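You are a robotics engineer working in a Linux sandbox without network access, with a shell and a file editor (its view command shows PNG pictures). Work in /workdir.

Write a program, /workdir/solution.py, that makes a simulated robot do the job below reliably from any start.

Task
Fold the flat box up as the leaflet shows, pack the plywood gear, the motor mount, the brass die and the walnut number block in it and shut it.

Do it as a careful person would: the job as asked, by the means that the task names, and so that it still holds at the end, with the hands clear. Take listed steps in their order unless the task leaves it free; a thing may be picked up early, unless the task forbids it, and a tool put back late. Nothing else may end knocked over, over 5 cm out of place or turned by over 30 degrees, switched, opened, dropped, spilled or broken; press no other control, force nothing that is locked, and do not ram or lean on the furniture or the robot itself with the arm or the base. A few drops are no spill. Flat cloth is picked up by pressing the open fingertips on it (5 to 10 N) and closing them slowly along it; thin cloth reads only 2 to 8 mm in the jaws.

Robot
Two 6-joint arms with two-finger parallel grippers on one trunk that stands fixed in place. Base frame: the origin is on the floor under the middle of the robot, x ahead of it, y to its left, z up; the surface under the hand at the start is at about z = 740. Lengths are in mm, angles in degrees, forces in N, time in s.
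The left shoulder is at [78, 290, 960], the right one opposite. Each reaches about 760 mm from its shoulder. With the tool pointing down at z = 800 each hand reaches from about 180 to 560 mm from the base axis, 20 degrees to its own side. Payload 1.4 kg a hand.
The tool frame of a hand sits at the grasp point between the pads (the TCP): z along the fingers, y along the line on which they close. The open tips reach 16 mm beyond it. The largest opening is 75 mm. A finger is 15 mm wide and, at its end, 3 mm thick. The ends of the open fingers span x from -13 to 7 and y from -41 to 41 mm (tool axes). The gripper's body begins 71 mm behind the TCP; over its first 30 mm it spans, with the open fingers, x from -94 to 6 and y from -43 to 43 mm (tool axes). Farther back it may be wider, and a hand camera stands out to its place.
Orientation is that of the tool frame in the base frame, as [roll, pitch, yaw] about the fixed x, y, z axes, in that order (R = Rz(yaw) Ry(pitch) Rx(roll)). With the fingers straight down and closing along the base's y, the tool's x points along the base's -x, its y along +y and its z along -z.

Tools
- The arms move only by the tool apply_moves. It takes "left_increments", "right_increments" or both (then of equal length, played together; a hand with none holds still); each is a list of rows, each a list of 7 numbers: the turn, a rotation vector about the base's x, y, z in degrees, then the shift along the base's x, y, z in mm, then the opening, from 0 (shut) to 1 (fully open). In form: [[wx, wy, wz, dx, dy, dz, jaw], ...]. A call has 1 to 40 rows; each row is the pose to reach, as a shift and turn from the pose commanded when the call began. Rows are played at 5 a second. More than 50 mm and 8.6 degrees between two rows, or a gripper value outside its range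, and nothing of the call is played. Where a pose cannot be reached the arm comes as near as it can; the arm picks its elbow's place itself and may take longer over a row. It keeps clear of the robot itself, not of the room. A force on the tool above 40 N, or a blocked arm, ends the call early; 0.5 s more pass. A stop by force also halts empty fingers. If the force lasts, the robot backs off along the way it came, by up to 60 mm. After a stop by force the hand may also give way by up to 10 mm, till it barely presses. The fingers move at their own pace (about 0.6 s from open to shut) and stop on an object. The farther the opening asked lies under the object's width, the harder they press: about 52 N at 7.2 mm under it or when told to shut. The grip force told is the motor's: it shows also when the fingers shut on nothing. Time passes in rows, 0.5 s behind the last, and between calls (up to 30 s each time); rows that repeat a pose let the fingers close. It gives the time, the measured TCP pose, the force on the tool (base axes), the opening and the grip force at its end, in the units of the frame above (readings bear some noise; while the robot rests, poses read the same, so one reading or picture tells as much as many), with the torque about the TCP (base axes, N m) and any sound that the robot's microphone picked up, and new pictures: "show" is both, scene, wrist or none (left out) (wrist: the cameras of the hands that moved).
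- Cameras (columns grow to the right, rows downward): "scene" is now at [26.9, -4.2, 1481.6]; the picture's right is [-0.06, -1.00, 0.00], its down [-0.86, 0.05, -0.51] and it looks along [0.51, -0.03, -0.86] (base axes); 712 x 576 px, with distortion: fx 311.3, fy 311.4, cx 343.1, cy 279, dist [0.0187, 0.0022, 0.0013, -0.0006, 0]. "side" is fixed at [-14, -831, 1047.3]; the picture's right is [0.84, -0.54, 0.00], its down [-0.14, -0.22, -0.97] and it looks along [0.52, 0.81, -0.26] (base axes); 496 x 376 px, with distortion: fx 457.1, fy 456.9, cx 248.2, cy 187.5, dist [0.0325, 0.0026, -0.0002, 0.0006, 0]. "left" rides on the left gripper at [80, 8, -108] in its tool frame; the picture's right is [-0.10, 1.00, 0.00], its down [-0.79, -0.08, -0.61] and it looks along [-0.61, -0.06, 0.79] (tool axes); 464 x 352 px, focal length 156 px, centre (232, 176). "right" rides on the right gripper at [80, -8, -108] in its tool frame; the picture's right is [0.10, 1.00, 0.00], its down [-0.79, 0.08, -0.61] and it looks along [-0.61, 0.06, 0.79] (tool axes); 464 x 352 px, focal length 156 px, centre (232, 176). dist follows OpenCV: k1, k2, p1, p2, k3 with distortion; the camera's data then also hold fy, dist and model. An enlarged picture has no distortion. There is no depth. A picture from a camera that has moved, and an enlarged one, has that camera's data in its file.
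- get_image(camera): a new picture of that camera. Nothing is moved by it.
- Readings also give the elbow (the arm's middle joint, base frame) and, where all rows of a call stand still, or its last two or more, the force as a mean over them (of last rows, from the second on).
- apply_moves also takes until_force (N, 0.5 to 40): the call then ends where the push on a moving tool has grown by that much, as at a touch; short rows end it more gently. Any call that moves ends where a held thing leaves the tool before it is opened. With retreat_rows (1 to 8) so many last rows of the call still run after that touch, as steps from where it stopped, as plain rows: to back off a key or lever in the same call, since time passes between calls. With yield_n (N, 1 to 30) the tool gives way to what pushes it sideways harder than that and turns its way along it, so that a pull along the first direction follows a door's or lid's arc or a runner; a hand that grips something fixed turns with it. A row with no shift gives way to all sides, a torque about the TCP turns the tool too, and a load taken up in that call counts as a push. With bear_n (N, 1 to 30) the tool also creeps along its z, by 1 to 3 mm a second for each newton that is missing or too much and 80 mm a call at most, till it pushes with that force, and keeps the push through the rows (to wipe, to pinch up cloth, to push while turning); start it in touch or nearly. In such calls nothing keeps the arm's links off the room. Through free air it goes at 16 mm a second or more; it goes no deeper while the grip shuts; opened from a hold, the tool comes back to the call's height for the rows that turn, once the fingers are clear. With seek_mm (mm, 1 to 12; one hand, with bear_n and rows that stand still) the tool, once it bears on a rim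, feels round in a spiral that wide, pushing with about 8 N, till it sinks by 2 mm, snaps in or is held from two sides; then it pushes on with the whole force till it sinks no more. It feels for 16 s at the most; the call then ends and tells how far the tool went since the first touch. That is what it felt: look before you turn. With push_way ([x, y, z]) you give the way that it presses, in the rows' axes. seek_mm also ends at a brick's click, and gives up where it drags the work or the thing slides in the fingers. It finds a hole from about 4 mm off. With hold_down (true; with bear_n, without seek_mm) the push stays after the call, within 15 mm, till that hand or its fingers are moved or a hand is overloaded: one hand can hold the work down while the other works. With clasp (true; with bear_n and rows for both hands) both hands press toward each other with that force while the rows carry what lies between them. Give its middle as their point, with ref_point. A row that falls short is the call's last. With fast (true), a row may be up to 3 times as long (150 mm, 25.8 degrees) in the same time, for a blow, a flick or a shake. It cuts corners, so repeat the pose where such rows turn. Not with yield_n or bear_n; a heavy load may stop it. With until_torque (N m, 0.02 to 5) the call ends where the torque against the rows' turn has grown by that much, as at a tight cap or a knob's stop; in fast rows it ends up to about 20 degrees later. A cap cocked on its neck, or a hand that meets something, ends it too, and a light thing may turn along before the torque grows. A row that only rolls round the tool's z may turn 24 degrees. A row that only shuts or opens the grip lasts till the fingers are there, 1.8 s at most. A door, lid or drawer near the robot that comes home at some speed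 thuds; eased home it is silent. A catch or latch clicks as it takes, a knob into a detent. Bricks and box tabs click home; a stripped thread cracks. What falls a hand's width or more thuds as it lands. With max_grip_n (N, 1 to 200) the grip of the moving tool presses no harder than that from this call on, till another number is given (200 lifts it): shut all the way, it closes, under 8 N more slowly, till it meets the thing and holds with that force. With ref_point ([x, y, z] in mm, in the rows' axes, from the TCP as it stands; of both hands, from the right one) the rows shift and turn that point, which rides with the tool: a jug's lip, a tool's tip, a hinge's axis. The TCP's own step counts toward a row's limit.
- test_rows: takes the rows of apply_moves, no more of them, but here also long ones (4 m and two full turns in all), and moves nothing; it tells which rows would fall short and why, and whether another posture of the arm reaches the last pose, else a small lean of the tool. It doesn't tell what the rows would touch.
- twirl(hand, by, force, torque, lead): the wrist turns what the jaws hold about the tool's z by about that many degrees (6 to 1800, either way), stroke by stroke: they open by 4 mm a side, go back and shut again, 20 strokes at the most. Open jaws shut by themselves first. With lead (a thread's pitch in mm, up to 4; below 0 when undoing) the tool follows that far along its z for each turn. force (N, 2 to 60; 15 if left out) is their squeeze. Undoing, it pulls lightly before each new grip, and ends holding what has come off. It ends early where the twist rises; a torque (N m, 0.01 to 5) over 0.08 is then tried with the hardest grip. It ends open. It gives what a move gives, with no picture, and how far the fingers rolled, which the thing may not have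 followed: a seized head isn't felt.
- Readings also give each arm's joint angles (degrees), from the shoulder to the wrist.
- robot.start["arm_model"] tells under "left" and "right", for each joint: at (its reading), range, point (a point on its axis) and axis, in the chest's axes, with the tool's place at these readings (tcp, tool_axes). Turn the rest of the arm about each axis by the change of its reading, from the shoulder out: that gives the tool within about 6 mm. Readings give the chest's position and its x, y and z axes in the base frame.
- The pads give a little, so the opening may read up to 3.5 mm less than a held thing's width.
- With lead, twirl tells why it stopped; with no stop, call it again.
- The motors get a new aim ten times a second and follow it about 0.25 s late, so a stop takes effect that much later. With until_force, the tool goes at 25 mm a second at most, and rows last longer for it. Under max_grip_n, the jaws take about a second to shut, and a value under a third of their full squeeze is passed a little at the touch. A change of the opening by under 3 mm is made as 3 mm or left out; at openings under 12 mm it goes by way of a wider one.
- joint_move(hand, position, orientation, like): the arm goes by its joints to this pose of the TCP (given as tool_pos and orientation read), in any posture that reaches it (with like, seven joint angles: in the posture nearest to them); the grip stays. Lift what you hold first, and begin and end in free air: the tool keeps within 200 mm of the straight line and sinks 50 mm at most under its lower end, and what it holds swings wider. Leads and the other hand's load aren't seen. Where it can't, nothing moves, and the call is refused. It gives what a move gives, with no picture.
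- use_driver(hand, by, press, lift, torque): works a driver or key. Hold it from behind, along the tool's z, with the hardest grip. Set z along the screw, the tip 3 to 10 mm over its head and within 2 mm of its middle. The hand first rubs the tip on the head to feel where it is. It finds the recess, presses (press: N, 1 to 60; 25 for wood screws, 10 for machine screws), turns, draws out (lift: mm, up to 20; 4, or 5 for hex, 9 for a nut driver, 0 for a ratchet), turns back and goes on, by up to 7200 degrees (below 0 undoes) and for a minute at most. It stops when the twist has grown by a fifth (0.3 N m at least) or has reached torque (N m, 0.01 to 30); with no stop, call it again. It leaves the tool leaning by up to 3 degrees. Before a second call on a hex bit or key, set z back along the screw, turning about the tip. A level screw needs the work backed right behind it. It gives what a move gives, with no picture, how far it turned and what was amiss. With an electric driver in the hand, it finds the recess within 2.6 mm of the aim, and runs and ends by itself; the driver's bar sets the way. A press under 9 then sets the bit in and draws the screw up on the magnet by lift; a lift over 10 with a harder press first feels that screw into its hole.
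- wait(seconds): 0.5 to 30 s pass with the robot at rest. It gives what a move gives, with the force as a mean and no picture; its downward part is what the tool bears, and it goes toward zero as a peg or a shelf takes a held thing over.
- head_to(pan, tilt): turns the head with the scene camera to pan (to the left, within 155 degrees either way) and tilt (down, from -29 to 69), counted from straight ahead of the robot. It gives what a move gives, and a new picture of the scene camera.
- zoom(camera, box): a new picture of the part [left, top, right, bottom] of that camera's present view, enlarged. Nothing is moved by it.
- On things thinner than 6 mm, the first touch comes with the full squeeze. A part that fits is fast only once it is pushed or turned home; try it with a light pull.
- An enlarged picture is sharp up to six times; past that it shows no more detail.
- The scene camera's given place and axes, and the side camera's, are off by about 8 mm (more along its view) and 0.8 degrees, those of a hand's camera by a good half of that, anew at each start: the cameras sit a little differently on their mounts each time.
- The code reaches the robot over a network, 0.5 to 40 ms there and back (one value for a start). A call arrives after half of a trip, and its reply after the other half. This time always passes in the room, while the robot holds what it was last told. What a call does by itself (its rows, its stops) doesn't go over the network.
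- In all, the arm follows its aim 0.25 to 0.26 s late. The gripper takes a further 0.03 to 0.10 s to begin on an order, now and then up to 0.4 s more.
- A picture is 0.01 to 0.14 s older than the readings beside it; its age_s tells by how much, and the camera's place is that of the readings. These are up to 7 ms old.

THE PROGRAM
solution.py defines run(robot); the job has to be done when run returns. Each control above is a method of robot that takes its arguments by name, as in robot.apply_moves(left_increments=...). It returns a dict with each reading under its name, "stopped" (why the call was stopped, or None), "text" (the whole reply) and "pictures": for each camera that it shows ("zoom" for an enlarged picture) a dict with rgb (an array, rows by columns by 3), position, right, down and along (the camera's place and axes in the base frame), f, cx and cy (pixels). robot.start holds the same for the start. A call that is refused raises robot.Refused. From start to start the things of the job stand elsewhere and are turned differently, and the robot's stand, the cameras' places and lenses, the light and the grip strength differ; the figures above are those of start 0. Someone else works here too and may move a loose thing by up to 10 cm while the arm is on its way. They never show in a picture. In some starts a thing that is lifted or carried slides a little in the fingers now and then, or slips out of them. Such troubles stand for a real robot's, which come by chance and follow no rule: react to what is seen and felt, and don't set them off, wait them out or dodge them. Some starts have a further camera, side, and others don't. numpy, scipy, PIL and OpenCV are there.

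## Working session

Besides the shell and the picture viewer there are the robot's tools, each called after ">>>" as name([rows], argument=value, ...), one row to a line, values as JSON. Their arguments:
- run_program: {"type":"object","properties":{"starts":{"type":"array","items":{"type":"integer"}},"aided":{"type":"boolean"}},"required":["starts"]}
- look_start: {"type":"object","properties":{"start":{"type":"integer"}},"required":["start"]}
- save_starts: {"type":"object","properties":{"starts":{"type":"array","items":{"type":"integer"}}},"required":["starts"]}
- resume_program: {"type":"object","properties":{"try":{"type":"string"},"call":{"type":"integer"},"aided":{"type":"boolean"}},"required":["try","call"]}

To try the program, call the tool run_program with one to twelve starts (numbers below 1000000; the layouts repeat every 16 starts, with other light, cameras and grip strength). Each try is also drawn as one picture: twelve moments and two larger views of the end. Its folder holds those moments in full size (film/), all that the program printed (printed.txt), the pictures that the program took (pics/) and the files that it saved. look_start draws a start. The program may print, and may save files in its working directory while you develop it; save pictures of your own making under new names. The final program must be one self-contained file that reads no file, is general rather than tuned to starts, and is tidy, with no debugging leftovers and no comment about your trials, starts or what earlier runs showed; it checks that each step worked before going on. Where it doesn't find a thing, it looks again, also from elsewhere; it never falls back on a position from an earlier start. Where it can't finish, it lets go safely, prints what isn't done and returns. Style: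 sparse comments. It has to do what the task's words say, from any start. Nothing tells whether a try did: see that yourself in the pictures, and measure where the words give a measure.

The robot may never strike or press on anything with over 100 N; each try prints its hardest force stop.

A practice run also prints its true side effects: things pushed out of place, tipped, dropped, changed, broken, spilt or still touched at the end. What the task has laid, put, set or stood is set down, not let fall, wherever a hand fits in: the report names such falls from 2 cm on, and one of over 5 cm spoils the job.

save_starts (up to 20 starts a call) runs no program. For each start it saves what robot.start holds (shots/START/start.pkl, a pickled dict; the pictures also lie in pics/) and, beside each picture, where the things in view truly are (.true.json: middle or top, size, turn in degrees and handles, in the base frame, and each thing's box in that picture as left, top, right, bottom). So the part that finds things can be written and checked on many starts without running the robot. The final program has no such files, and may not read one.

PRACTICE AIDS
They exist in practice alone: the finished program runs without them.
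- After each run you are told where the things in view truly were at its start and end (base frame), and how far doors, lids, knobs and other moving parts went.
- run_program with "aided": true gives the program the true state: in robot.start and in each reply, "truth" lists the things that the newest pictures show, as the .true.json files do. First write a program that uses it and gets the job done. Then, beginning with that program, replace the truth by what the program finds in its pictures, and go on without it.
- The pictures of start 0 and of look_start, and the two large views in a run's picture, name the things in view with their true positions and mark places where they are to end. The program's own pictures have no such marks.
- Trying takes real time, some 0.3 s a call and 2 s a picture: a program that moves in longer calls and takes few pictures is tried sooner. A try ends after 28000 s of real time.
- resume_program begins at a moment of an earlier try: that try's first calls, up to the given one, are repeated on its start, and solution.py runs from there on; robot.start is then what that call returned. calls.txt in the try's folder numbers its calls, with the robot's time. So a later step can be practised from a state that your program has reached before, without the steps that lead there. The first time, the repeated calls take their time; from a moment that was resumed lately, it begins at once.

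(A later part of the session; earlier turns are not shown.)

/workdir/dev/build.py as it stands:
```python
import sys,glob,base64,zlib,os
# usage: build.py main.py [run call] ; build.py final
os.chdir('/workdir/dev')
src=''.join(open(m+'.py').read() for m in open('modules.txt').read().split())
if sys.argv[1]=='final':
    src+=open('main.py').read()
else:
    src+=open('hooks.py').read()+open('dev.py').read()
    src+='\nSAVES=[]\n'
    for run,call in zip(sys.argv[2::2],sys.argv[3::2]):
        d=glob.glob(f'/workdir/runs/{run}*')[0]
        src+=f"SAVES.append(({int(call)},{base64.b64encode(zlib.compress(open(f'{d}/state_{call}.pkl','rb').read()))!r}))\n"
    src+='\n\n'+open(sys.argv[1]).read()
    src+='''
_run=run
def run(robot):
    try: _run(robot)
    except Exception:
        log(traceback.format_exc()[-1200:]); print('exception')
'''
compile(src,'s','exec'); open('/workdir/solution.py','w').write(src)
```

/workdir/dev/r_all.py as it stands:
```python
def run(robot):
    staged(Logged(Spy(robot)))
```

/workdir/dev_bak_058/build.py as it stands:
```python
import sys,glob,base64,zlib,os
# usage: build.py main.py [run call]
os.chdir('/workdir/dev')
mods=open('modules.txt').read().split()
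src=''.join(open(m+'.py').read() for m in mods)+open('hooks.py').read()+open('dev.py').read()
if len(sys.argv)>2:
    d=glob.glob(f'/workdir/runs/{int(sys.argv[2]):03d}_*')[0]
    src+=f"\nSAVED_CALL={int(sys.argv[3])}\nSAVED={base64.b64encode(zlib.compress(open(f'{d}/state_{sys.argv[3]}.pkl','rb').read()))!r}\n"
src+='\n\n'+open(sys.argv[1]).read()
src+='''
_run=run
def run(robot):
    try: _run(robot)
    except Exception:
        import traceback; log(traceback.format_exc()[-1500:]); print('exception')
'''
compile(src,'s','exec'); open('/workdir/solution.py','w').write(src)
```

```bash
cd /workdir/dev; cat fold.py pack.py
```

```text
LATCHED = {'top': (78, 2), 'inner': (101, 2), **dict.fromkeys(('front',) + SIDES + FRONT_EARS, (89.5, 2))}
HALF_LATCHED = {'front': (88, 20), 'top': (76, 25), 'inner': (98, 25)}
UNROLLED = {'front': (45, 20), 'top': (25, 25), 'inner': (45, 25), **dict.fromkeys(SIDES, (83, 4))}


def is_latched(angles):
    return angles['front'] > 75 and angles['top'] + angles['inner'] > 150


def is_shut(angles):
    return angles['back'] > 85 and angles['back'] + angles['lid'] > 176


def next_steps(angles, tries):
    """What may be done next, in the leaflet's order. A fold that has been tried often, or that the hands
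    can't get at, may stand a little less upright."""
    def short(kind, names, least, free=1):
        return [(kind, name) for name in names if angles[name] < least - 2.5 * max(tries[kind, name] - free, 0)
                - 6 * max(tries['relocate', (kind, name)] - 2, 0)]

    def raising(names, least):
        return short('prise', names, 30, 3) + [step for step in short('bend', names, least) if not short('prise', step[1:], 30, 3)]

    if not is_latched(angles):
        lip = angles['front'] * 1.9 + angles['top'] + angles['inner'] * 0.9
        folded = max(angles[name] for name in FRONT_EARS) > 30
        free = [side for side in SIDES if all(angles[name] < 30 for name in FRONT_EARS + BACK_EARS if PANELS[name][0] == side)]
        return (raising(free, 79) or [('prise', 'top')] * bool(lip < (14 if folded else 17.5) - max(tries['prise', 'top'] - 2, 0))
                or short('straighten', SIDES, 74)
                or short('sweep', BACK_EARS, 84) + short('sweep', FRONT_EARS, 78) * bool(angles['front'] < 30)
                or short('straighten', SIDES, 81) or [('roll', 'front')])
    slope = angles['back'] + angles['lid']
    if angles['back'] < 27:
        wings = raising(WINGS, 60) + [step for step in short('overbend', WINGS, 88.5, 2) if not raising(step[1:], 60)]
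        return (slope < 11 and (raising(['flap'], 60) or wings) or short('sweep', BACK_EARS, 82 + 4 * tries['sweep', 'back'], 2)
                or [('sweep', 'back')] * bool(slope >= 11) + [('lift', 'back')] * bool(slope < 20))
    return []


def outcome(step, angles):
    """The angles to expect after a step, and how far off they may be."""
    kind, name = step
    if step == ('prise', 'top'):
        return {'front': (angles['front'], 2.5), 'top': (angles['top'] + 3, 7), 'inner': (angles['inner'] + 4, 7)}
    if kind == 'prise':
        return {name: (angles[name] + 12, 10)}
    if name in SIDES + WINGS + ('flap',):
        return {name: (92, 6) if kind == 'overbend' else (83, 8)}
    if 'ear' in name:
        return {name: (87, 10), PANELS[name][0]: (angles[PANELS[name][0]], 5)}
    return {('roll', 'front'): LATCHED,
            ('lift', 'back'): {'back': (18, 7), 'lid': (1, 4.5), 'flap': (angles['flap'], 8)},
            ('sweep', 'back'): {'back': (38, 10), 'lid': (angles['lid'], 5)},
            ('shut', 'lid'): {'back': (90, 16), 'lid': (91, 22)}}[step]


def strokes_for(step, angles, tried=0):
    """The strokes that do a step, for one hand or both; the later ones are second best."""
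    kind, name = step
    if kind == 'prise':
        return ([prise_stroke(angles, name, most)] for most in (46, 40, 34))
    if kind == 'bend':
        lesser = overbend_stroke if angles[name] > 54 else bend_stroke
        return ([make(angles, name, most)] for make, most in ((bend_stroke, 52), (bend_stroke, 49), (lesser, 32), (lesser, 24)))
    if kind == 'overbend':
        return ([overbend_stroke(angles, name, most, min(159 + 6 * tried, 171))] for most in (32, 24))
    if kind == 'straighten':
        return [[carry_stroke(angles, name, 1)]]
    if kind == 'lift':
        return (lift_strokes(angles, roll) for roll in (35, 27, 20))
    if 'ear' in name:  # the back wall jams under an ear that stands out over its crease
        return (ear_strokes(angles, name, most + 6 * bool(tried)) for most in ((165, 157) if name in BACK_EARS else (155,)))
    return [{'roll': roll_strokes, 'sweep': back_strokes, 'shut': lid_strokes}[kind](angles)]


def coming_steps(angles, tries):
    """The steps that are left, each with its strokes, if all goes well."""
    steps, angles = [], dict(angles)
    while not is_shut(angles):
        step = (next_steps(angles, tries) or [('shut', 'lid')])[0]
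        steps.append((step, list(strokes_for(step, angles))))
        angles.update({name: angle for name, (angle, _) in outcome(step, angles).items()})
        if step[0] == 'prise':
            angles[step[1]] = 20 if step[1] == 'top' else 35
    return steps


class Folder(Watcher):
    def __init__(self, robot):
        super().__init__(robot)
        self.tries = Counter()

    def with_presses(self, ways, press, box):
        """Those ways of rolling whose pinch leaves room for the other hand to press on the wall."""
        presses, kept = self.room.ways(press, box, sorted({OTHER[way.side] for way in ways}), 120), []
        for way in ways:
            if others := [p for p in presses if p.side != way.side]:
                gaps = arms_gap(np.array([p.balls[-1] for p in others])[:, None], way.balls[-3:]).min(1)
                lean = np.abs(deflection(others[0].side, np.array([p.q[-1] for p in others]), -25 * UP)).max(1)
                merits = (gaps > 16) * (30 + np.minimum(gaps, 30) / 2 + np.array([p.score for p in others]) / 2 - np.maximum(lean - 9, 0))
                way.score, way.press = way.score + merits.max() - 45, others[merits.argmax()]
                kept += [way] * bool(merits.max())
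        return sorted(kept, key=lambda way: -way.score)

    def plan(self, choices, box):
        """The best ways for any of these strokes with the box at this pose, and their score; or None."""
        best = None
        for rank, strokes in enumerate(choices):
            ways = self.room.ways(strokes[0], box)
            if len(strokes) > 2:
                ways = self.with_presses(ways, strokes[2], box)
            found = ways and (self.room.pair(ways, strokes[1], box) if strokes[1:] else (ways[0].score, ways[0]))
            if found and (not best or found[0] - 4 * rank > best[0]):
                best = found[0] - 4 * rank, *found[1:]
            if best and best[0] > 8 - 4 * rank:
                break
        return best

    def arrive(self, way, alone=True):
        """Brings a hand to a way's first pose and gives the way's poses as the box is seen from there."""
        if alone:
            self.make_room(way)
        planned = self.belief.panels()
        self.go(way, alone=alone)
        lost = not self.look(way.side) and self.in_sight
        shift = rim_points(self.belief.panels(), PANELS)[0] - rim_points(planned, PANELS)[0]
        if lost or np.linalg.norm(shift, axis=-1).max() > 16:
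            raise Mishap('the box is not as it was')
        return self.belief.box() @ way.T

    def pin(self, way, holder):
        self.follow(holder.side, self.arrive(holder)[:4], 0, holder.pushes[:4])
        return self.arrive(way, False)

    def unpin(self, holder):
        T = self.arms[holder.side].aimed()
        self.follow(holder.side, [T, hover(T, FLOOR_Z + 90)], 0)

    def prise(self, way):
        side, T, opening, pushes = way.side, self.arrive(way), way.opening, way.pushes
        self.follow(side, T[:6], opening[:6], pushes[:6], max_grip_n=200)
        self.play({side: T[6:-5]}, {side: (opening[6] - 14) / 75}, {side: pushes[6:-5]}, max_grip_n=16)
        self.follow(side, T[-5:], opening[-5:], pushes[-5:], max_grip_n=200)

    def bend(self, way):
        T = self.arrive(way)
        self.follow(way.side, T[:-4], way.opening[:-4], way.pushes[:-4], max_grip_n=200)
        self.robot.wait(seconds=8)
        self.follow(way.side, T[-4:], way.opening[-4:], way.pushes[-4:])

    overbend = bend

    def straighten(self, way):
        """A wall that has been pushed outward stays leaning; a pinch sets it upright again."""
        self.follow(way.side, self.arrive(way), way.opening, max_grip_n=200)

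    def sweep(self, way, holder, seconds=5, mm=14):
        T = self.pin(way, holder)
        self.follow(way.side, T[:-3], way.opening[:-3], mm=mm, max_grip_n=200)
        self.robot.wait(seconds=seconds)
        self.follow(way.side, T[-3:], way.opening[-3:], mm=mm)
        self.unpin(holder)

    def lift(self, way, holder):
        self.sweep(way, holder, 2, 20)

    def roll(self, way, holder):
        side, arm, T = way.side, self.arms[way.side], self.pin(way, holder)
        self.follow(side, T[:3], 0, max_grip_n=200)
        self.clicks *= self.belief['front'] > 75
        try:
            for i in range(3, len(T) - 2):
                if way.opening[i] and not way.opening[i - 1]:
                    self.disturb({name: (angle, 9) for name, angle in rolled(88, self.belief['top'] + self.belief['inner']).items()}, 6)
                    self.fit(self.picture(side), (16, 8, 4, 3))
                    T = self.belief.box() @ way.T
                pressing = i >= len(T) - 7
                if self.force(side, T[i], way.opening[i], 18, 6, 3, not pressing) > (16 if pressing else 25):
                    raise Mishap('the front wall does not roll over')
            arm.load[:] = 0
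            for opening in (14, 9.8):  # the jaws leave out small changes, and a tight pinch keeps the tabs from their slots
                self.follow(side, [T[-3]] * 3, opening)
            if self.clicks < 2:
                self.unpin(holder)
                self.disturb({name: (angle, 3) for name, angle in rolled(90, 178).items()}, 6)
                self.press_home(way.press)
        finally:
            arm.load[:] = 0
            self.follow(side, [lifted(arm.tool(), 3 * UP)] * 5, 75 * (arm.jaw > 0))
        self.follow(side, T[-1])
        self.unpin(holder)

    def press_home(self, way):
        arm = self.arms[way.side]
        self.go(way, alone=False)
        self.look(way.side)
        T = self.belief.box() @ way.T
        self.follow(way.side, T[[1, 1]], 0)
        arm.most_lean = 15
        for push in (10, 17, 21, 24, 26, 27):
            if self.clicks < 2 and arm.tool()[2, 3] > T[1, 2, 3] - 22:
                self.follow(way.side, T[[1, 1, 1]], 0, -push * UP)
        arm.most_lean = Arm.most_lean
        self.follow(way.side, T[[1, 1]], 0, -5 * UP)

    def shut(self, way, holder):
        side, T = way.side, self.pin(way, holder)
        H = self.belief.box() @ holder.T
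        self.follow(side, T[:10], 0)
        if self.force(side, T[10], 0, 8, 2.5) > 14:
            self.arms[side].load[:] = 0
            self.follow(side, T[9::-1], 0)
            raise Mishap('the lid sticks')
        self.follow(holder.side, H[10:14], 0, mm=8)
        self.force(holder.side, H[13], 0, 8, 2.5)
        for i in (14, 15, 16):
            self.play({side: [blend(T[i - 1], T[i], 0.5), T[i]], holder.side: [blend(H[i - 1], H[i], 0.5), H[i]]})
            self.arms[side].insist(T[i], 10)
        self.arms[holder.side].load[:] = 0
        self.follow(holder.side, H[17:19], 0)
        self.force(side, T[18], 0, 14, 3)
        self.follow(side, [T[19]] * 3, 0, -8 * UP)
        self.robot.wait(seconds=8)
        self.arms[side].load[:] = 0
        self.follow(side, T[19:], 0)

    def carry(self, way, goal):
        side, T = way.side, self.arrive(way)
        self.follow(side, T[[0, 1, 2, 2, 2]], way.opening[[0, 1, 2, 2, 2]], way.pushes[[0, 1, 1, 2, 2]], max_grip_n=200)
        path = np.array([T[2]] + [B @ way.T[2] for B in line(self.belief.box(), goal, 12, 3) + [goal]])
        ahead = np.diff(path[:, :3, 3], axis=0)
        friction = -0.3 * way.pushes[2, 2] * ahead / np.maximum(np.linalg.norm(ahead, axis=1), 2)[:, None]
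        self.play({side: path[1:]}, pushes={side: way.pushes[2] + friction})
        reached = self.arms[side].tool() @ inv(way.T[2])
        self.belief.put_box((*reached[:2, 3], np.degrees(np.arctan2(reached[1, 0], reached[0, 0]))), 6, 3)
        self.follow(side, self.belief.box() @ way.T[[7, 7, 8]], way.opening[7])

    def attempt(self, action, changes, way, *more):
        """Does something to the box and looks what has come of it."""
        try:
            action(way, *more)
        except Mishap:
            self.withdraw()
            changes = {name: ((angle + self.belief[name]) / 2, spread + abs(angle - self.belief[name]) / 3)
                       for name, (angle, spread) in changes.items()}
        if action == self.roll:
            changes = LATCHED if self.clicks > 1 else HALF_LATCHED if self.clicks else UNROLLED
        self.disturb(changes)
        self.measure(way.side)

    def take(self, steps):
        """Does one of these steps, if the hands can get at it where the box lies; awkwardly only once moving the box has been tried."""
        self.check_things()
        for step in sorted(steps, key=lambda step: 'bend' not in step[0]):
            if self.tries[step] >= 8 + 4 * (step[0] == 'prise'):
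                raise Trouble('the %s does not come right' % step[1].replace('_', ' ').strip('+-'))
            self.room.doubt = max(self.tries[step] - 2 * (step[0] == 'prise'), 0)
            found = self.plan(strokes_for(step, self.belief.angles(), self.tries[step]), self.belief.box())
            self.room.doubt = 0
            if found and (found[0] / (len(found) - 1) > -2 or self.tries['relocate', steps[0]]):
                self.tries[step] += 1
                self.attempt(getattr(self, step[0]), outcome(step, self.belief.angles()), *found[1:])
                return True
        return False


# Room for the parts in the box's frame, clear of the ears, the wings and the flap.
CELLS = [(u, v, CARD / 2) for u in (-38, 22) for v in (-36, 36)]
OPEN_BOX = {**dict.fromkeys(CREASES, 88), 'back': 38, 'lid': 0}
PACKING_LOW, PACKING_HIGH = vec(-75, -77, -99), vec(60, 77, 99)


def grasp_poses(places, yaws, pitch):
    """Tool poses [place, yaw] for gripping a part whose underside lies at these places."""
    tip = np.asarray(places, float)[:, None] + (10 + 3 * abs(np.sin(np.radians(pitch)))) * UP
    return tip_poses(turns(2, yaws) @ ry(pitch) @ DOWN, tip) @ pose(p=(0, 0, 7))


def rake_stroke(angles, name, part, pulls, costs, hooked):
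    """The shut fingers reach out over a part, hook its far edge or its hole or else press on its top, and draw it along the table."""
    R, half = leanings(66, 30000, 4)[0], PARTS[name] / 2
    pull, cost = np.resize(pulls, (len(R), 3)), np.resize(costs, len(R))
    way = pull / np.linalg.norm(pull, axis=1, keepdims=True)
    outward = -(R[:, :2, 2] * way[:, :2]).sum(1) > np.maximum((0.87 if hooked else 0.5) * np.linalg.norm(R[:, :2, 2], axis=1), 0.3)
    R, pull, cost, way = R[outward], pull[outward], cost[outward], way[outward] @ part[:3, :3]
    beyond = 12 + (half[0] + 0 * way[:, 0] if name in ROUND else (half[:2] / (np.abs(way[:, :2]) + 1e-6)).min(1))
    beyond[::2] *= name != 'motor mount'
    tip = -way * beyond[:, None] * hooked
    points = SHUT_FINGERS @ np.swapaxes(part[:3, :3].T @ R, 1, 2) + tip[:, None]
< truncated lines 292-349 >
...bs(pitch) / 7)
            for put in self.room.ways(stroke, box, sorted({pick.side for pick in picks}), touched=(name,)):
                pick = next(pick for pick in picks if pick.side == put.side)
                if pick.score + put.score > best[0]:
                    best = pick.score + put.score, (pick, put)
        return best[1]

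    def close_in(self, name, way):
        """Brings the hand over a part and gives how the part is seen to lie from there, compared with what was thought.
        A part that has been found again where it was last missed is only hidden."""
        self.make_room(way)
        self.go(way)
        thought = self.part_pose(name)
        place = thought[:3, 3]
        if not (self.spot(name, self.picture(way.side), place, 30, 0.55) or np.linalg.norm(place - self.missed) < 12
                or self.spot(name, self.close_up(place + vec(120, 120, 0) * [[1], [-1]]), place, 110)):
            del self.room.blocks[name]
            self.missed = place
            raise Mishap('the %s is not where it was' % name)
        self.missed = UP
        seen = min((self.part_pose(name) @ pose(rz(a)) for a in (0, 180)), key=lambda T: strides(T, thought, 1, 1))
        seen = pose(thought[:3, :3], seen[:3, 3]) if name in ROUND else seen
        if strides(seen, thought, 18, 14) > 1:
            raise Mishap('the %s has been moved' % name)
        return seen @ inv(thought)

    def transfer(self, name, pick, put, packing):
        side, arm, box = pick.side, self.arms[pick.side], self.belief.box()
        width, grasp = put.opening[0] - 10, inv(self.part_pose(name)) @ box @ pick.T[1]
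        T = self.close_in(name, pick) @ box @ pick.T
        self.follow(side, [T[0], *descent(T[1])], pick.opening[0], max_grip_n=200)
        self.play({side: [T[1]] * 5}, {side: 0})
        del self.room.blocks[name]
        self.carried = side, T[1]
        holding = lambda: width - 8 < arm.width < width + 4
        if not holding():
            raise Mishap('the %s is not in the jaws' % name)
        self.follow(side, T[0])
        self.make_room(put)
        self.go(put, opening=0)
        if packing:
            self.look(side)
        T = (self.belief.box() if packing else box) @ put.T
        self.follow(side, [T[1], *descent(T[2])], mm=12)
        if not holding():
            raise Mishap('the %s has slipped' % name)
        self.carried = None
        self.set_part(name, lifted(T[2] @ inv(grasp), -0.5 * UP))
        self.play({side: [T[2]] * 4}, {side: put.opening[0] / 75})
        self.follow(side, T[[1, 0]])
        self.spot(name, self.picture(side), self.part_pose(name)[:3, 3], 25)

    def awkwardness(self, name, places):
        """How much too far off, or too close to other things, a part would lie at these places."""
        wanting = (arm_reach(places) - 520, 1.5 * (105 - self.room.gap(places + 160 * UP)),
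                   90 - card_gap(places + 70 * UP, self.belief.panels()), (50 - self.room.gap(places + 9 * UP, (name,))) / 2)
        return np.maximum(wanting, 0).sum(0)

    def rake_way(self, name):
        """A way of drawing a part to where it is easier to grip."""
        box, T = self.belief.box(), self.part_pose(name)
        pulls = np.concatenate([turns(2, np.arange(0, 360, 10))[:, :, 0] * length for length in (30, 65)])
        rims = apply(T, part_rim(name)) + 9 * UP + pulls[:, None] * vec(0, 0.5, 1)[:, None, None, None]
        gaps = np.minimum(np.minimum(self.room.gap(rims, (name,)), card_gap(rims, self.belief.panels())), self.room.inset(rims)).min(2)
        gain = self.awkwardness(name, T[:3, 3]) - self.awkwardness(name, T[:3, 3] + pulls)
        good = (gaps[1:] > np.minimum(gaps[0], 8)).all(0) & (gain > 0.4 * np.linalg.norm(pulls, axis=1))
        for hooked in (True, False) * bool(good.any()):
            stroke = rake_stroke(self.belief.angles(), name, inv(box) @ T, pulls[good] @ box[:3, :3], -gain[good] / 8, hooked)
            if ways := self.room.ways(stroke, box, tried=90, touched=(name,)):
                return ways[0]

    def rake(self, name, way):
        T = self.belief.box() @ way.T
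        T = self.close_in(name, way) @ T
        self.follow(way.side, T, 0, way.pushes, mm=8)
        place = self.part_pose(name)[:3, 3] + (T[5] - T[4])[:3, 3] / 2
        del self.room.blocks[name]
        self.spot(name, self.picture(way.side), place, 55, 0.6)

    def handle(self, action, name, way, *more):
        self.tries['handle', name] += 1
        if self.tries['handle', name] > 16:
            raise Trouble('the %s can not be brought to its place' % name)
        try:
            action(name, way, *more)
        except Mishap:
            if self.carried and self.arms[way.side].width < 20:
                self.last_seen[name] = self.arms[way.side].tool()[:3, 3] * (1, 1, 0) + TABLE_Z * UP
            self.withdraw()
            self.disturb()
            self.measure(way.side)
        self.seek()

    def seek(self):
        """Looks for the parts that are missing, with the arms in other places each time."""
        for turn in range(8):
            self.check_things()
            for name in PARTS:
                for near in (self.belief.box()[:3, 3], self.last_seen.get(name, vec(600, 0, TABLE_Z))):
                    if name not in self.room.blocks and turn:
                        self.spot(name, self.close_up(near + vec(170, 170, 0) * [[1], [-1]]), near, 220)
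            missing = [name for name in PARTS if name not in self.room.blocks]
            if not missing:
                return
            side = self.glance(apply(inv(self.belief.box()), self.last_seen.get(missing[0], vec(550, 100, TABLE_Z))) * (turn % 4 > 1)) if turn % 2 else None
            if side:
                self.spot(missing[0], self.picture(side), self.arms[side].tool()[:3, 3], 250)
            else:
                for side in SIGN:
                    self.park(side, parks=np.roll(PARKS[::-1], -turn, 0))
        raise Trouble('the %s is not to be seen' % missing[0])

    def set_aside(self, name, goal, plans, shunned=UP):
        """Puts a part at a handy place on the table where there is room left, well away from a shunned point."""
        spots = plan_grid((450, 0), (280, 700), 14, TABLE_Z).reshape(-1, 3)
        distance = np.linalg.norm(spots - self.part_pose(name)[:3, 3], axis=1)
        keep = (self.room.inset(spots) > 42) & (arm_reach(spots) < 600) & (spots[:, 0] > 230) & (distance > 40)
        keep &= (np.linalg.norm(spots - shunned, axis=1) > 200) & (self.room.gap(spots + 160 * UP) > 105)
        spots, distance = spots[keep], distance[keep]
        room = np.minimum(self.room_left(spots + 3 * UP, goal, plans) - 50, self.room.gap(spots + 5 * UP, (name,)) - 46)
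        cost = distance / 100 + np.maximum(25 - room, 0) / 6 + np.maximum(arm_reach(spots) - 530, 0) / 10
        order = [i for i in np.argsort(cost) if room[i] > 0]
        order = order[:6] + order[6:200:10]
        if ways := order and self.transfer_ways(name, spots[order], cost[order], goal):
            self.handle(self.transfer, name, *ways, False)
        return bool(ways)

    def draw_nearer(self, name):
        if way := self.rake_way(name):
            self.handle(self.rake, name, way)
        return bool(way)

    def bring_near(self, name, goal, plans=()):
        return self.set_aside(name, goal, plans) or self.draw_nearer(name)

    def pack_one(self, name):
        shifts = np.array([(du, dv, 0) for du in (-5, 0, 5) for dv in (-6, 0, 6)])
        places = apply(self.belief.box(), (np.array(CELLS)[:, None] + shifts).reshape(-1, 3))
        if ways := self.transfer_ways(name, places, np.tile(np.linalg.norm(shifts, axis=1) / 3, len(CELLS))):
            self.handle(self.transfer, name, *ways, True)
        return bool(ways)

    def nearest_first(self, names):
        return sorted(names, key=lambda name: arm_reach(self.part_pose(name)[:3, 3]))

    def pack(self):
        self.seek()
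        while left := self.nearest_first(name for name in PARTS if not self.is_packed(name)):
            if any(map(self.pack_one, left)) or any(self.bring_near(name, self.belief.box()) for name in left):
                self.room.margin = 10
            elif self.room.margin > 0:
                self.room.margin -= 5
            else:
                raise Trouble('the %s can not be reached' % left[0])

    def carry_way(self, goal):
        box, angles = self.belief.box(), self.belief.angles()
        path = np.array([blend(box, goal, t) for t in (0, 0, 0, 0.25, 0.5, 0.75, 1, 1, 1)])
        rims = rim_points(panel_poses(path[2:7], angles), PANELS)[0][:, ::2]
        gaps = self.room.gap(rims).min(1)
        if gaps[1:].min() < min(gaps[0] - 2, 10):
            return None
        strokes = [carry_stroke(angles, name, roll) for name in SIDES if angles[name] > 55 for roll in (-10, 5)] or [slide_stroke(angles)]
        return max((way for stroke in strokes for way in self.room.ways(stroke, path)), key=lambda way: way.score, default=None)

    def places_for_box(self):
        """Poses in front of the robot at which the box's base is on the table and the blank clear of everything, the likely ones first."""
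        x, y, heading = (a.ravel() for a in np.meshgrid(np.arange(320, 500, 20), np.arange(-240, 120, 20), np.arange(50, 111, 6)))
        boxes = poses_of(turns(2, heading), np.c_[x, y, 0 * x + FLOOR_Z])
        corners = outline('base') @ np.swapaxes(boxes[:, :3, :3], 1, 2) + boxes[:, None, :3, 3]
        gap = self.room.gap(rim_points(panel_poses(boxes, self.belief.angles()), PANELS)[0][:, ::4]).min(1)
        inset = self.room.inset(corners).min(1)
        cost = np.hypot(np.hypot((x - 400) / 35, (y + 70) / 70), (heading - 82) / 12) + np.maximum(70 - gap, 0) / 30 + np.maximum(25 - inset, 0) / 20
        return [boxes[i] for i in np.argsort(cost) if gap[i] > 15 and inset[i] > -5]

    def best_places(self, urgency):
        """Poses for the box, with the ways of carrying it there and of as many coming steps as can be done there."""
        coming, found, hard = coming_steps(self.belief.angles(), self.tries), [], []
        here = self.belief.box()
        for count, box in enumerate([here] + self.places_for_box()[:240]):
            most = max([len(plans) for _, _, plans, _ in found], default=1)
            if any(i < most and not self.plan(coming[i][1], box) for i in hard):
                continue
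            carry = box is here or self.carry_way(box)
            plans = list(takewhile(bool, (self.plan(choices, box) for _, choices in coming))) if carry else []
            if carry and len(plans) < len(coming):
                hard = [len(plans)] + [i for i in hard if i != len(plans)]
            if plans:
                scores = [min(plan[0] / (len(plan) - 1), 8) for plan in plans]
                found.append((10 * len(plans) + min(scores) + np.mean(scores) + urgency * scores[0] + 2 * (box is here), box, plans, carry))
            if sum(len(plans) == len(coming) for _, _, plans, _ in found) >= 5:
                break
        return sorted(found, key=lambda item: -item[0])

    def room_left(self, points, goal, ways):
        """How far points just above the table are from the box on its way to a goal, and from the hands on theirs."""
        box, angles = self.belief.box(), self.belief.angles()
        gaps = [card_gap(points, panel_poses(blend(box, goal, t), angles)) for t in np.linspace(0, 1, 6)]
        for way in ways:
            step, ball = np.nonzero(way.balls[..., 2] - RADII < TABLE_Z + 30)
            gaps.append((np.linalg.norm(points[:, None, :2] - way.balls[step, ball, :2], axis=-1) - RADII[ball]).min(1, initial=999))
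        return np.min(gaps, 0)

    def is_awkward(self, name, goal):
        """Whether a part would be hard to grip with the box standing open at a goal."""
        with self.room.without(set(PARTS) - {name}):
            return not any(picks and picks[0].score > -13 for *_, picks in self.picks(name, goal, OPEN_BOX))

    def clear_for(self, goal, ways):
        """Sets aside the parts that would be in the way of the box or the hands, and fetches those that would be out of reach."""
        in_way = lambda name: self.room_left(apply(self.part_pose(name), part_rim(name)) + 3 * UP, goal, ways).min() < 12
        while due := self.nearest_first(name for name in self.wanted if in_way(name) or self.is_awkward(name, goal)):
            place = self.part_pose(due[0])[:3, 3]
            crowd = [name for name in self.nearest_first(PARTS) if 0 < np.linalg.norm(self.part_pose(name)[:3, 3] - place) < 190]
            if not any(self.bring_near(name, goal, ways) for name in due) and not any(self.set_aside(name, goal, ways, place) for name in crowd):
                break
        return not any(map(in_way, self.wanted))

    def relocate(self, step):
        """Sets aside the parts that are in the way and slides the box to where the hands can get at this step and those after it."""
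        self.tries['relocate', step] += 1
        if self.tries['relocate', step] > 5:
            raise Trouble('there is no place where the hands can get at the box')
        if self.wanted:
            self.seek()
        with self.room.without(PARTS):
            places = self.best_places(self.tries['relocate', step] ** 2 / 2)
        for _, goal, plans, carry in places[:6]:
            ways = [way for plan in plans for way in plan[1:]] + [carry] * (carry is not True)
            if self.clear_for(goal, ways) and (way := carry is True or self.carry_way(goal)):
                if way is not True:
                    self.attempt(self.carry, {side: (self.belief[side], 5) for side in SIDES if self.belief[side] > 55}, way, goal)
                self.placed = strides(self.belief.box(), goal, 25, 7) < 1
                return

    def fold_up(self):
        while steps := next_steps(self.belief.angles(), self.tries):
            if is_latched(self.belief.angles()) and self.clicks < 2 and self.tries['roll', 'front'] < 3:
                steps = [('roll', 'front')]
            ready = self.placed or steps[0][1] in SIDES or self.tries['relocate', steps[0]] > 1
            if not (ready and self.take(steps)):
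                self.relocate(steps[0])

    def close(self):
        self.wanted, step = (), ('shut', 'lid')
        for name in PARTS:
            self.room.blocks.pop(name, None)
        while not is_shut(self.belief.angles()):
            if not self.take([step]):
                self.relocate(step)
        if not self.in_sight:
            raise Mishap('the box is not to be seen')

    def persist(self, stage):
        """Runs a stage, and takes it up again after a mishap between its steps."""
        for turn in range(7):
            try:
                if turn:
                    self.withdraw()
                    self.disturb()
                    self.measure('right')
                return stage()
            except (Mishap, self.robot.Refused) as mishap:
                reason = mishap
        raise Trouble(reason)
```

```bash
cd /workdir/dev; pkill -f stress.py; export OMP_NUM_THREADS=1 OPENBLAS_NUM_THREADS=1; python3 build.py r_all.py; wc /workdir/solution.py
```

```text
  2697  17262 134944 /workdir/solution.py
```

>>> run_program(starts=[66,67,68,69,70,71,72,73,74,75,76,77], aided=true)

```text
start 66: the program ran to its end; ended at 1279 s after 586 calls; force stops 0; side effects: none; picture: runs/079_start66/film.png
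truly, at the start (base frame, mm): flat box middle [268.0, -203.0, 741.0], turned 160.0 degrees; plywood gear middle [465.0, -12.0, 749.0], turned -94.0 degrees; flat box inside top [268.0, -205.0, 743.0], turned 160.0 degrees; motor mount middle [577.0, 38.0, 748.0], turned 51.0 degrees; brass die middle [614.0, 110.0, 748.0], turned -97.0 degrees; walnut number block middle [670.0, 26.0, 749.0], turned -101.0 degrees; flat box front wall middle [305.0, -103.0, 741.0], turned to -0.0 degrees (shut 90.0, open 0.0); flat box wall top middle [315.0, -75.0, 741.0], turned to -0.0 degrees (shut 90.0, open 0.0); flat box inner wall middle [325.0, -49.0, 741.0], turned to -0.0 degrees (shut 90.0, open 0.0); flat box left front ear middle [410.0, -141.0, 741.0], turned to -0.0 degrees (shut 90.0, open 0.0); flat box right front ear middle [200.0, -64.0, 741.0], turned to -0.0 degrees (shut 90.0, open 0.0); flat box left side middle [373.0, -242.0, 741.0], turned to 0.0 degrees (shut 90.0, open 0.0); flat box right side middle [163.0, -164.0, 741.0], turned to 0.0 degrees (shut 90.0, open 0.0); flat box back wall middle [231.0, -304.0, 741.0], turned to -0.0 degrees (shut 90.0, open 0.0); flat box left back ear middle [336.0, -342.0, 741.0], turned to 0.0 degrees (shut 90.0, open 0.0); flat box right back ear middle [126.0, -265.0, 741.0], turned to 0.0 degrees (shut 90.0, open 0.0)
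truly, at the end (base frame, mm): flat box middle [399.0, -78.0, 741.0], turned 160.0 degrees; plywood gear middle [439.0, -68.0, 752.0], turned -81.0 degrees; flat box inside top [398.0, -80.0, 743.0], turned 160.0 degrees; motor mount middle [417.0, -118.0, 751.0], turned 160.0 degrees; brass die middle [356.0, -110.0, 751.0], turned -173.0 degrees; walnut number block middle [369.0, -44.0, 752.0], turned 69.0 degrees; box leaflet middle [525.0, -403.0, 873.0], turned -127.0 degrees; flat box left back ear middle [426.0, -172.0, 767.0], turned to 89.4 degrees (shut 90.0, open 0.0); flat box back wall middle [370.0, -156.0, 767.0], turned to 87.4 degrees (shut 90.0, open 0.0); flat box right back ear middle [317.0, -132.0, 767.0], turned to 89.4 degrees (shut 90.0, open 0.0); flat box lid middle [397.0, -85.0, 794.0], turned to 91.2 degrees (shut 90.0, open 0.0); carriage middle [523.0, 163.0, 754.0], turned -124.0 degrees; flat box left lid wing middle [474.0, -110.0, 775.0], turned to 93.2 degrees (shut 90.0, open 0.0); flat box left side middle [480.0, -109.0, 767.0], turned to 89.5 degrees (shut 90.0, open 0.0); flat box right lid wing middle [322.0, -54.0, 775.0], turned to 93.8 degrees (shut 90.0, open 0.0); flat box right side middle [318.0, -48.0, 767.0], turned to 89.5 degrees (shut 90.0, open 0.0)
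truly, parts that move: flat box front wall turns from 90 (shut) to 0 (open) degrees: -0 at the start, -0.2 to 91.9 on the way, 89.5 at the end; flat box wall top turns from 90 (shut) to 0 (open) degrees: -0 at the start, -0.1 to 80.5 on the way, 79.7 at the end; flat box inner wall turns from 90 (shut) to 0 (open) degrees: -0 at the start, -0.1 to 120.8 on the way, 99.3 at the end; flat box left front ear turns from 90 (shut) to 0 (open) degrees: -0 at the start, -10.6 to 148.9 on the way, 89.6 at the end; flat box right front ear turns from 90 (shut) to 0 (open) degrees: -0 at the start, -9.4 to 148.3 on the way, 89.6 at the end; flat box left side turns from 90 (shut) to 0 (open) degrees: 0 at the start, 0 to 139.7 on the way, 89.5 at the end; flat box right side turns from 90 (shut) to 0 (open) degrees: 0 at the start, 0 to 140.7 on the way, 89.5 at the end; flat box back wall turns from 90 (shut) to 0 (open) degrees: -0 at the start, -1.7 to 90.5 on the way, 87.4 at the end
finished

start 67: the program ran to its end; ended at 1439 s after 651 calls; force stops 1, the hardest at 40 N; side effects: none; picture: runs/079_start67/film.png
truly, at the start (base frame, mm): flat box middle [339.0, -207.0, 741.0], turned 147.0 degrees; plywood gear middle [324.0, 53.0, 749.0], turned 179.0 degrees; flat box inside top [338.0, -208.0, 743.0], turned 147.0 degrees; motor mount middle [415.0, 25.0, 748.0], turned -49.0 degrees; brass die middle [557.0, -60.0, 748.0], turned -3.0 degrees; walnut number block middle [527.0, 32.0, 749.0], turned 70.0 degrees; flat box front wall middle [398.0, -117.0, 741.0], turned to -0.0 degrees (shut 90.0, open 0.0); flat box right side middle [245.0, -145.0, 741.0], turned to 0.0 degrees (shut 90.0, open 0.0); flat box back wall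 middle [280.0, -296.0, 741.0], turned to -0.0 degrees (shut 90.0, open 0.0); flat box left side middle [433.0, -268.0, 741.0], turned to 0.0 degrees (shut 90.0, open 0.0); flat box wall top middle [414.0, -93.0, 741.0], turned to -0.0 degrees (shut 90.0, open 0.0); flat box right front ear middle [305.0, -55.0, 741.0], turned to -0.0 degrees (shut 90.0, open 0.0); flat box left front ear middle [492.0, -178.0, 741.0], turned to -0.0 degrees (shut 90.0, open 0.0); carriage middle [488.0, 127.0, 754.0], turned -124.0 degrees; flat box right back ear middle [187.0, -234.0, 741.0], turned to 0.0 degrees (shut 90.0, open 0.0); flat box inner wall middle [430.0, -69.0, 741.0], turned to -0.0 degrees (shut 90.0, open 0.0)
truly, at the end (base frame, mm): flat box middle [408.0, -43.0, 741.0], turned 162.0 degrees; plywood gear middle [428.0, -88.0, 752.0], turned 169.0 degrees; flat box inside top [408.0, -44.0, 743.0], turned 162.0 degrees; motor mount middle [379.0, -12.0, 751.0], turned 71.0 degrees; brass die middle [363.0, -70.0, 751.0], turned -86.0 degrees; walnut number block middle [445.0, -34.0, 752.0], turned -19.0 degrees; box leaflet middle [525.0, -443.0, 873.0], turned -128.0 degrees; flat box left back ear middle [439.0, -136.0, 767.0], turned to 89.4 degrees (shut 90.0, open 0.0); flat box back wall middle [382.0, -121.0, 767.0], turned to 87.4 degrees (shut 90.0, open 0.0); flat box right back ear middle [329.0, -99.0, 766.0], turned to 89.9 degrees (shut 90.0, open 0.0); flat box lid middle [406.0, -50.0, 794.0], turned to 91.1 degrees (shut 90.0, open 0.0); flat box left lid wing middle [484.0, -72.0, 775.0], turned to 93.0 degrees (shut 90.0, open 0.0); flat box left side middle [490.0, -70.0, 767.0], turned to 89.5 degrees (shut 90.0, open 0.0); flat box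 right lid wing middle [329.0, -20.0, 775.0], turned to 89.1 degrees (shut 90.0, open 0.0); flat box right side middle [326.0, -16.0, 767.0], turned to 91.1 degrees (shut 90.0, open 0.0); flat box wall top middle [433.0, 32.0, 793.0], turned to 78.6 degrees (shut 90.0, open 0.0)
truly, parts that move: flat box front wall turns from 90 (shut) to 0 (open) degrees: -0 at the start, -0.3 to 91.9 on the way, 89.6 at the end; flat box right side turns from 90 (shut) to 0 (open) degrees: 0 at the start, 0 to 140 on the way, 91.1 at the end; flat box back wall turns from 90 (shut) to 0 (open) degrees: -0 at the start, -0.1 to 90.5 on the way, 87.4 at the end; flat box left side turns from 90 (shut) to 0 (open) degrees: 0 at the start, 0 to 135.7 on the way, 89.5 at the end; flat box wall top turns from 90 (shut) to 0 (open) degrees: -0 at the start, -0.1 to 79.5 on the way, 78.6 at the end; flat box right front ear turns from 90 (shut) to 0 (open) degrees: -0 at the start, -8 to 150.3 on the way, 89.6 at the end; flat box left front ear turns from 90 (shut) to 0 (open) degrees: -0 at the start, -2.5 to 146.1 on the way, 89.6 at the end; flat box right back ear turns from 90 (shut) to 0 (open) degrees: 0 at the start, -8.2 to 154.9 on the way, 89.9 at the end
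finished

start 68: the program ran to its end; ended at 1552 s after 708 calls; force stops 0; side effects: none; picture: runs/079_start68/film.png
truly, at the start (base frame, mm): flat box middle [263.0, -170.0, 741.0], turned 140.0 degrees; plywood gear middle [624.0, -113.0, 749.0], turned 99.0 degrees; flat box inside top [262.0, -171.0, 743.0], turned 140.0 degrees; motor mount middle [544.0, 0.0, 748.0], turned -147.0 degrees; brass die middle [555.0, -229.0, 748.0], turned -13.0 degrees; walnut number block middle [715.0, -1.0, 749.0], turned 55.0 degrees; flat box right front ear middle [246.0, -16.0, 741.0], turned to -0.0 degrees (shut 90.0, open 0.0); flat box left back ear middle [280.0, -324.0, 741.0], turned to 0.0 degrees (shut 90.0, open 0.0); flat box left side middle [349.0, -242.0, 741.0], turned to 0.0 degrees (shut 90.0, open 0.0); flat box inner wall middle [368.0, -44.0, 741.0], turned to -0.0 degrees (shut 90.0, open 0.0); flat box wall top middle [350.0, -66.0, 741.0], turned to -0.0 degrees (shut 90.0, open 0.0); flat box front wall middle [332.0, -88.0, 741.0], turned to -0.0 degrees (shut 90.0, open 0.0); flat box right side middle [177.0, -98.0, 741.0], turned to -0.0 degrees (shut 90.0, open 0.0); flat box back wall middle [194.0, -252.0, 741.0], turned to -0.0 degrees (shut 90.0, open 0.0); flat box left lid wing middle [204.0, -398.0, 741.0], turned to 0.0 degrees (shut 90.0, open 0.0); flat box left front ear middle [418.0, -159.0, 741.0], turned to -0.0 degrees (shut 90.0, open 0.0)
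truly, at the end (base frame, mm): flat box middle [344.0, -141.0, 741.0], turned 164.0 degrees; plywood gear middle [390.0, -130.0, 752.0], turned 62.0 degrees; flat box inside top [344.0, -142.0, 743.0], turned 164.0 degrees; motor mount middle [364.0, -188.0, 751.0], turned 163.0 degrees; brass die middle [300.0, -163.0, 751.0], turned -118.0 degrees; walnut number block middle [318.0, -112.0, 752.0], turned -17.0 degrees; flat box left back ear middle [378.0, -232.0, 767.0], turned to 89.4 degrees (shut 90.0, open 0.0); flat box back wall middle [321.0, -220.0, 767.0], turned to 87.4 degrees (shut 90.0, open 0.0); flat box lid middle [342.0, -148.0, 794.0], turned to 91.1 degrees (shut 90.0, open 0.0); flat box left lid wing middle [422.0, -167.0, 775.0], turned to 90.2 degrees (shut 90.0, open 0.0); flat box right back ear middle [266.0, -199.0, 767.0], turned to 89.4 degrees (shut 90.0, open 0.0); flat box left side middle [427.0, -165.0, 767.0], turned to 89.5 degrees (shut 90.0, open 0.0); box leaflet middle [538.0, -540.0, 873.0], turned -136.0 degrees; flat box right lid wing middle [265.0, -121.0, 775.0], turned to 92.8 degrees (shut 90.0, open 0.0); flat box right side middle [261.0, -116.0, 767.0], turned to 89.5 degrees (shut 90.0, open 0.0); flat box wall top middle [366.0, -65.0, 793.0], turned to 80.1 degrees (shut 90.0, open 0.0)
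truly, parts that move: flat box right front ear turns from 90 (shut) to 0 (open) degrees: -0 at the start, -5.7 to 144.6 on the way, 89.6 at the end; flat box left back ear turns from 90 (shut) to 0 (open) degrees: 0 at the start, -10.4 to 148.7 on the way, 89.4 at the end; flat box left side turns from 90 (shut) to 0 (open) degrees: 0 at the start, 0 to 141.1 on the way, 89.5 at the end; flat box inner wall turns from 90 (shut) to 0 (open) degrees: -0 at the start, -0.6 to 122.1 on the way, 98.9 at the end; flat box wall top turns from 90 (shut) to 0 (open) degrees: -0 at the start, -0.1 to 80.8 on the way, 80.1 at the end; flat box front wall turns from 90 (shut) to 0 (open) degrees: -0 at the start, -1 to 92.1 on the way, 89.5 at the end; flat box right side turns from 90 (shut) to 0 (open) degrees: -0 at the start, -0 to 138.5 on the way, 89.5 at the end; flat box back wall turns from 90 (shut) to 0 (open) degrees: -0 at the start, -0.2 to 90.5 on the way, 87.4 at the end
finished

start 69: the program ran to its end; ended at 1389 s after 641 calls; force stops 0; side effects: none; picture: runs/079_start69/film.png
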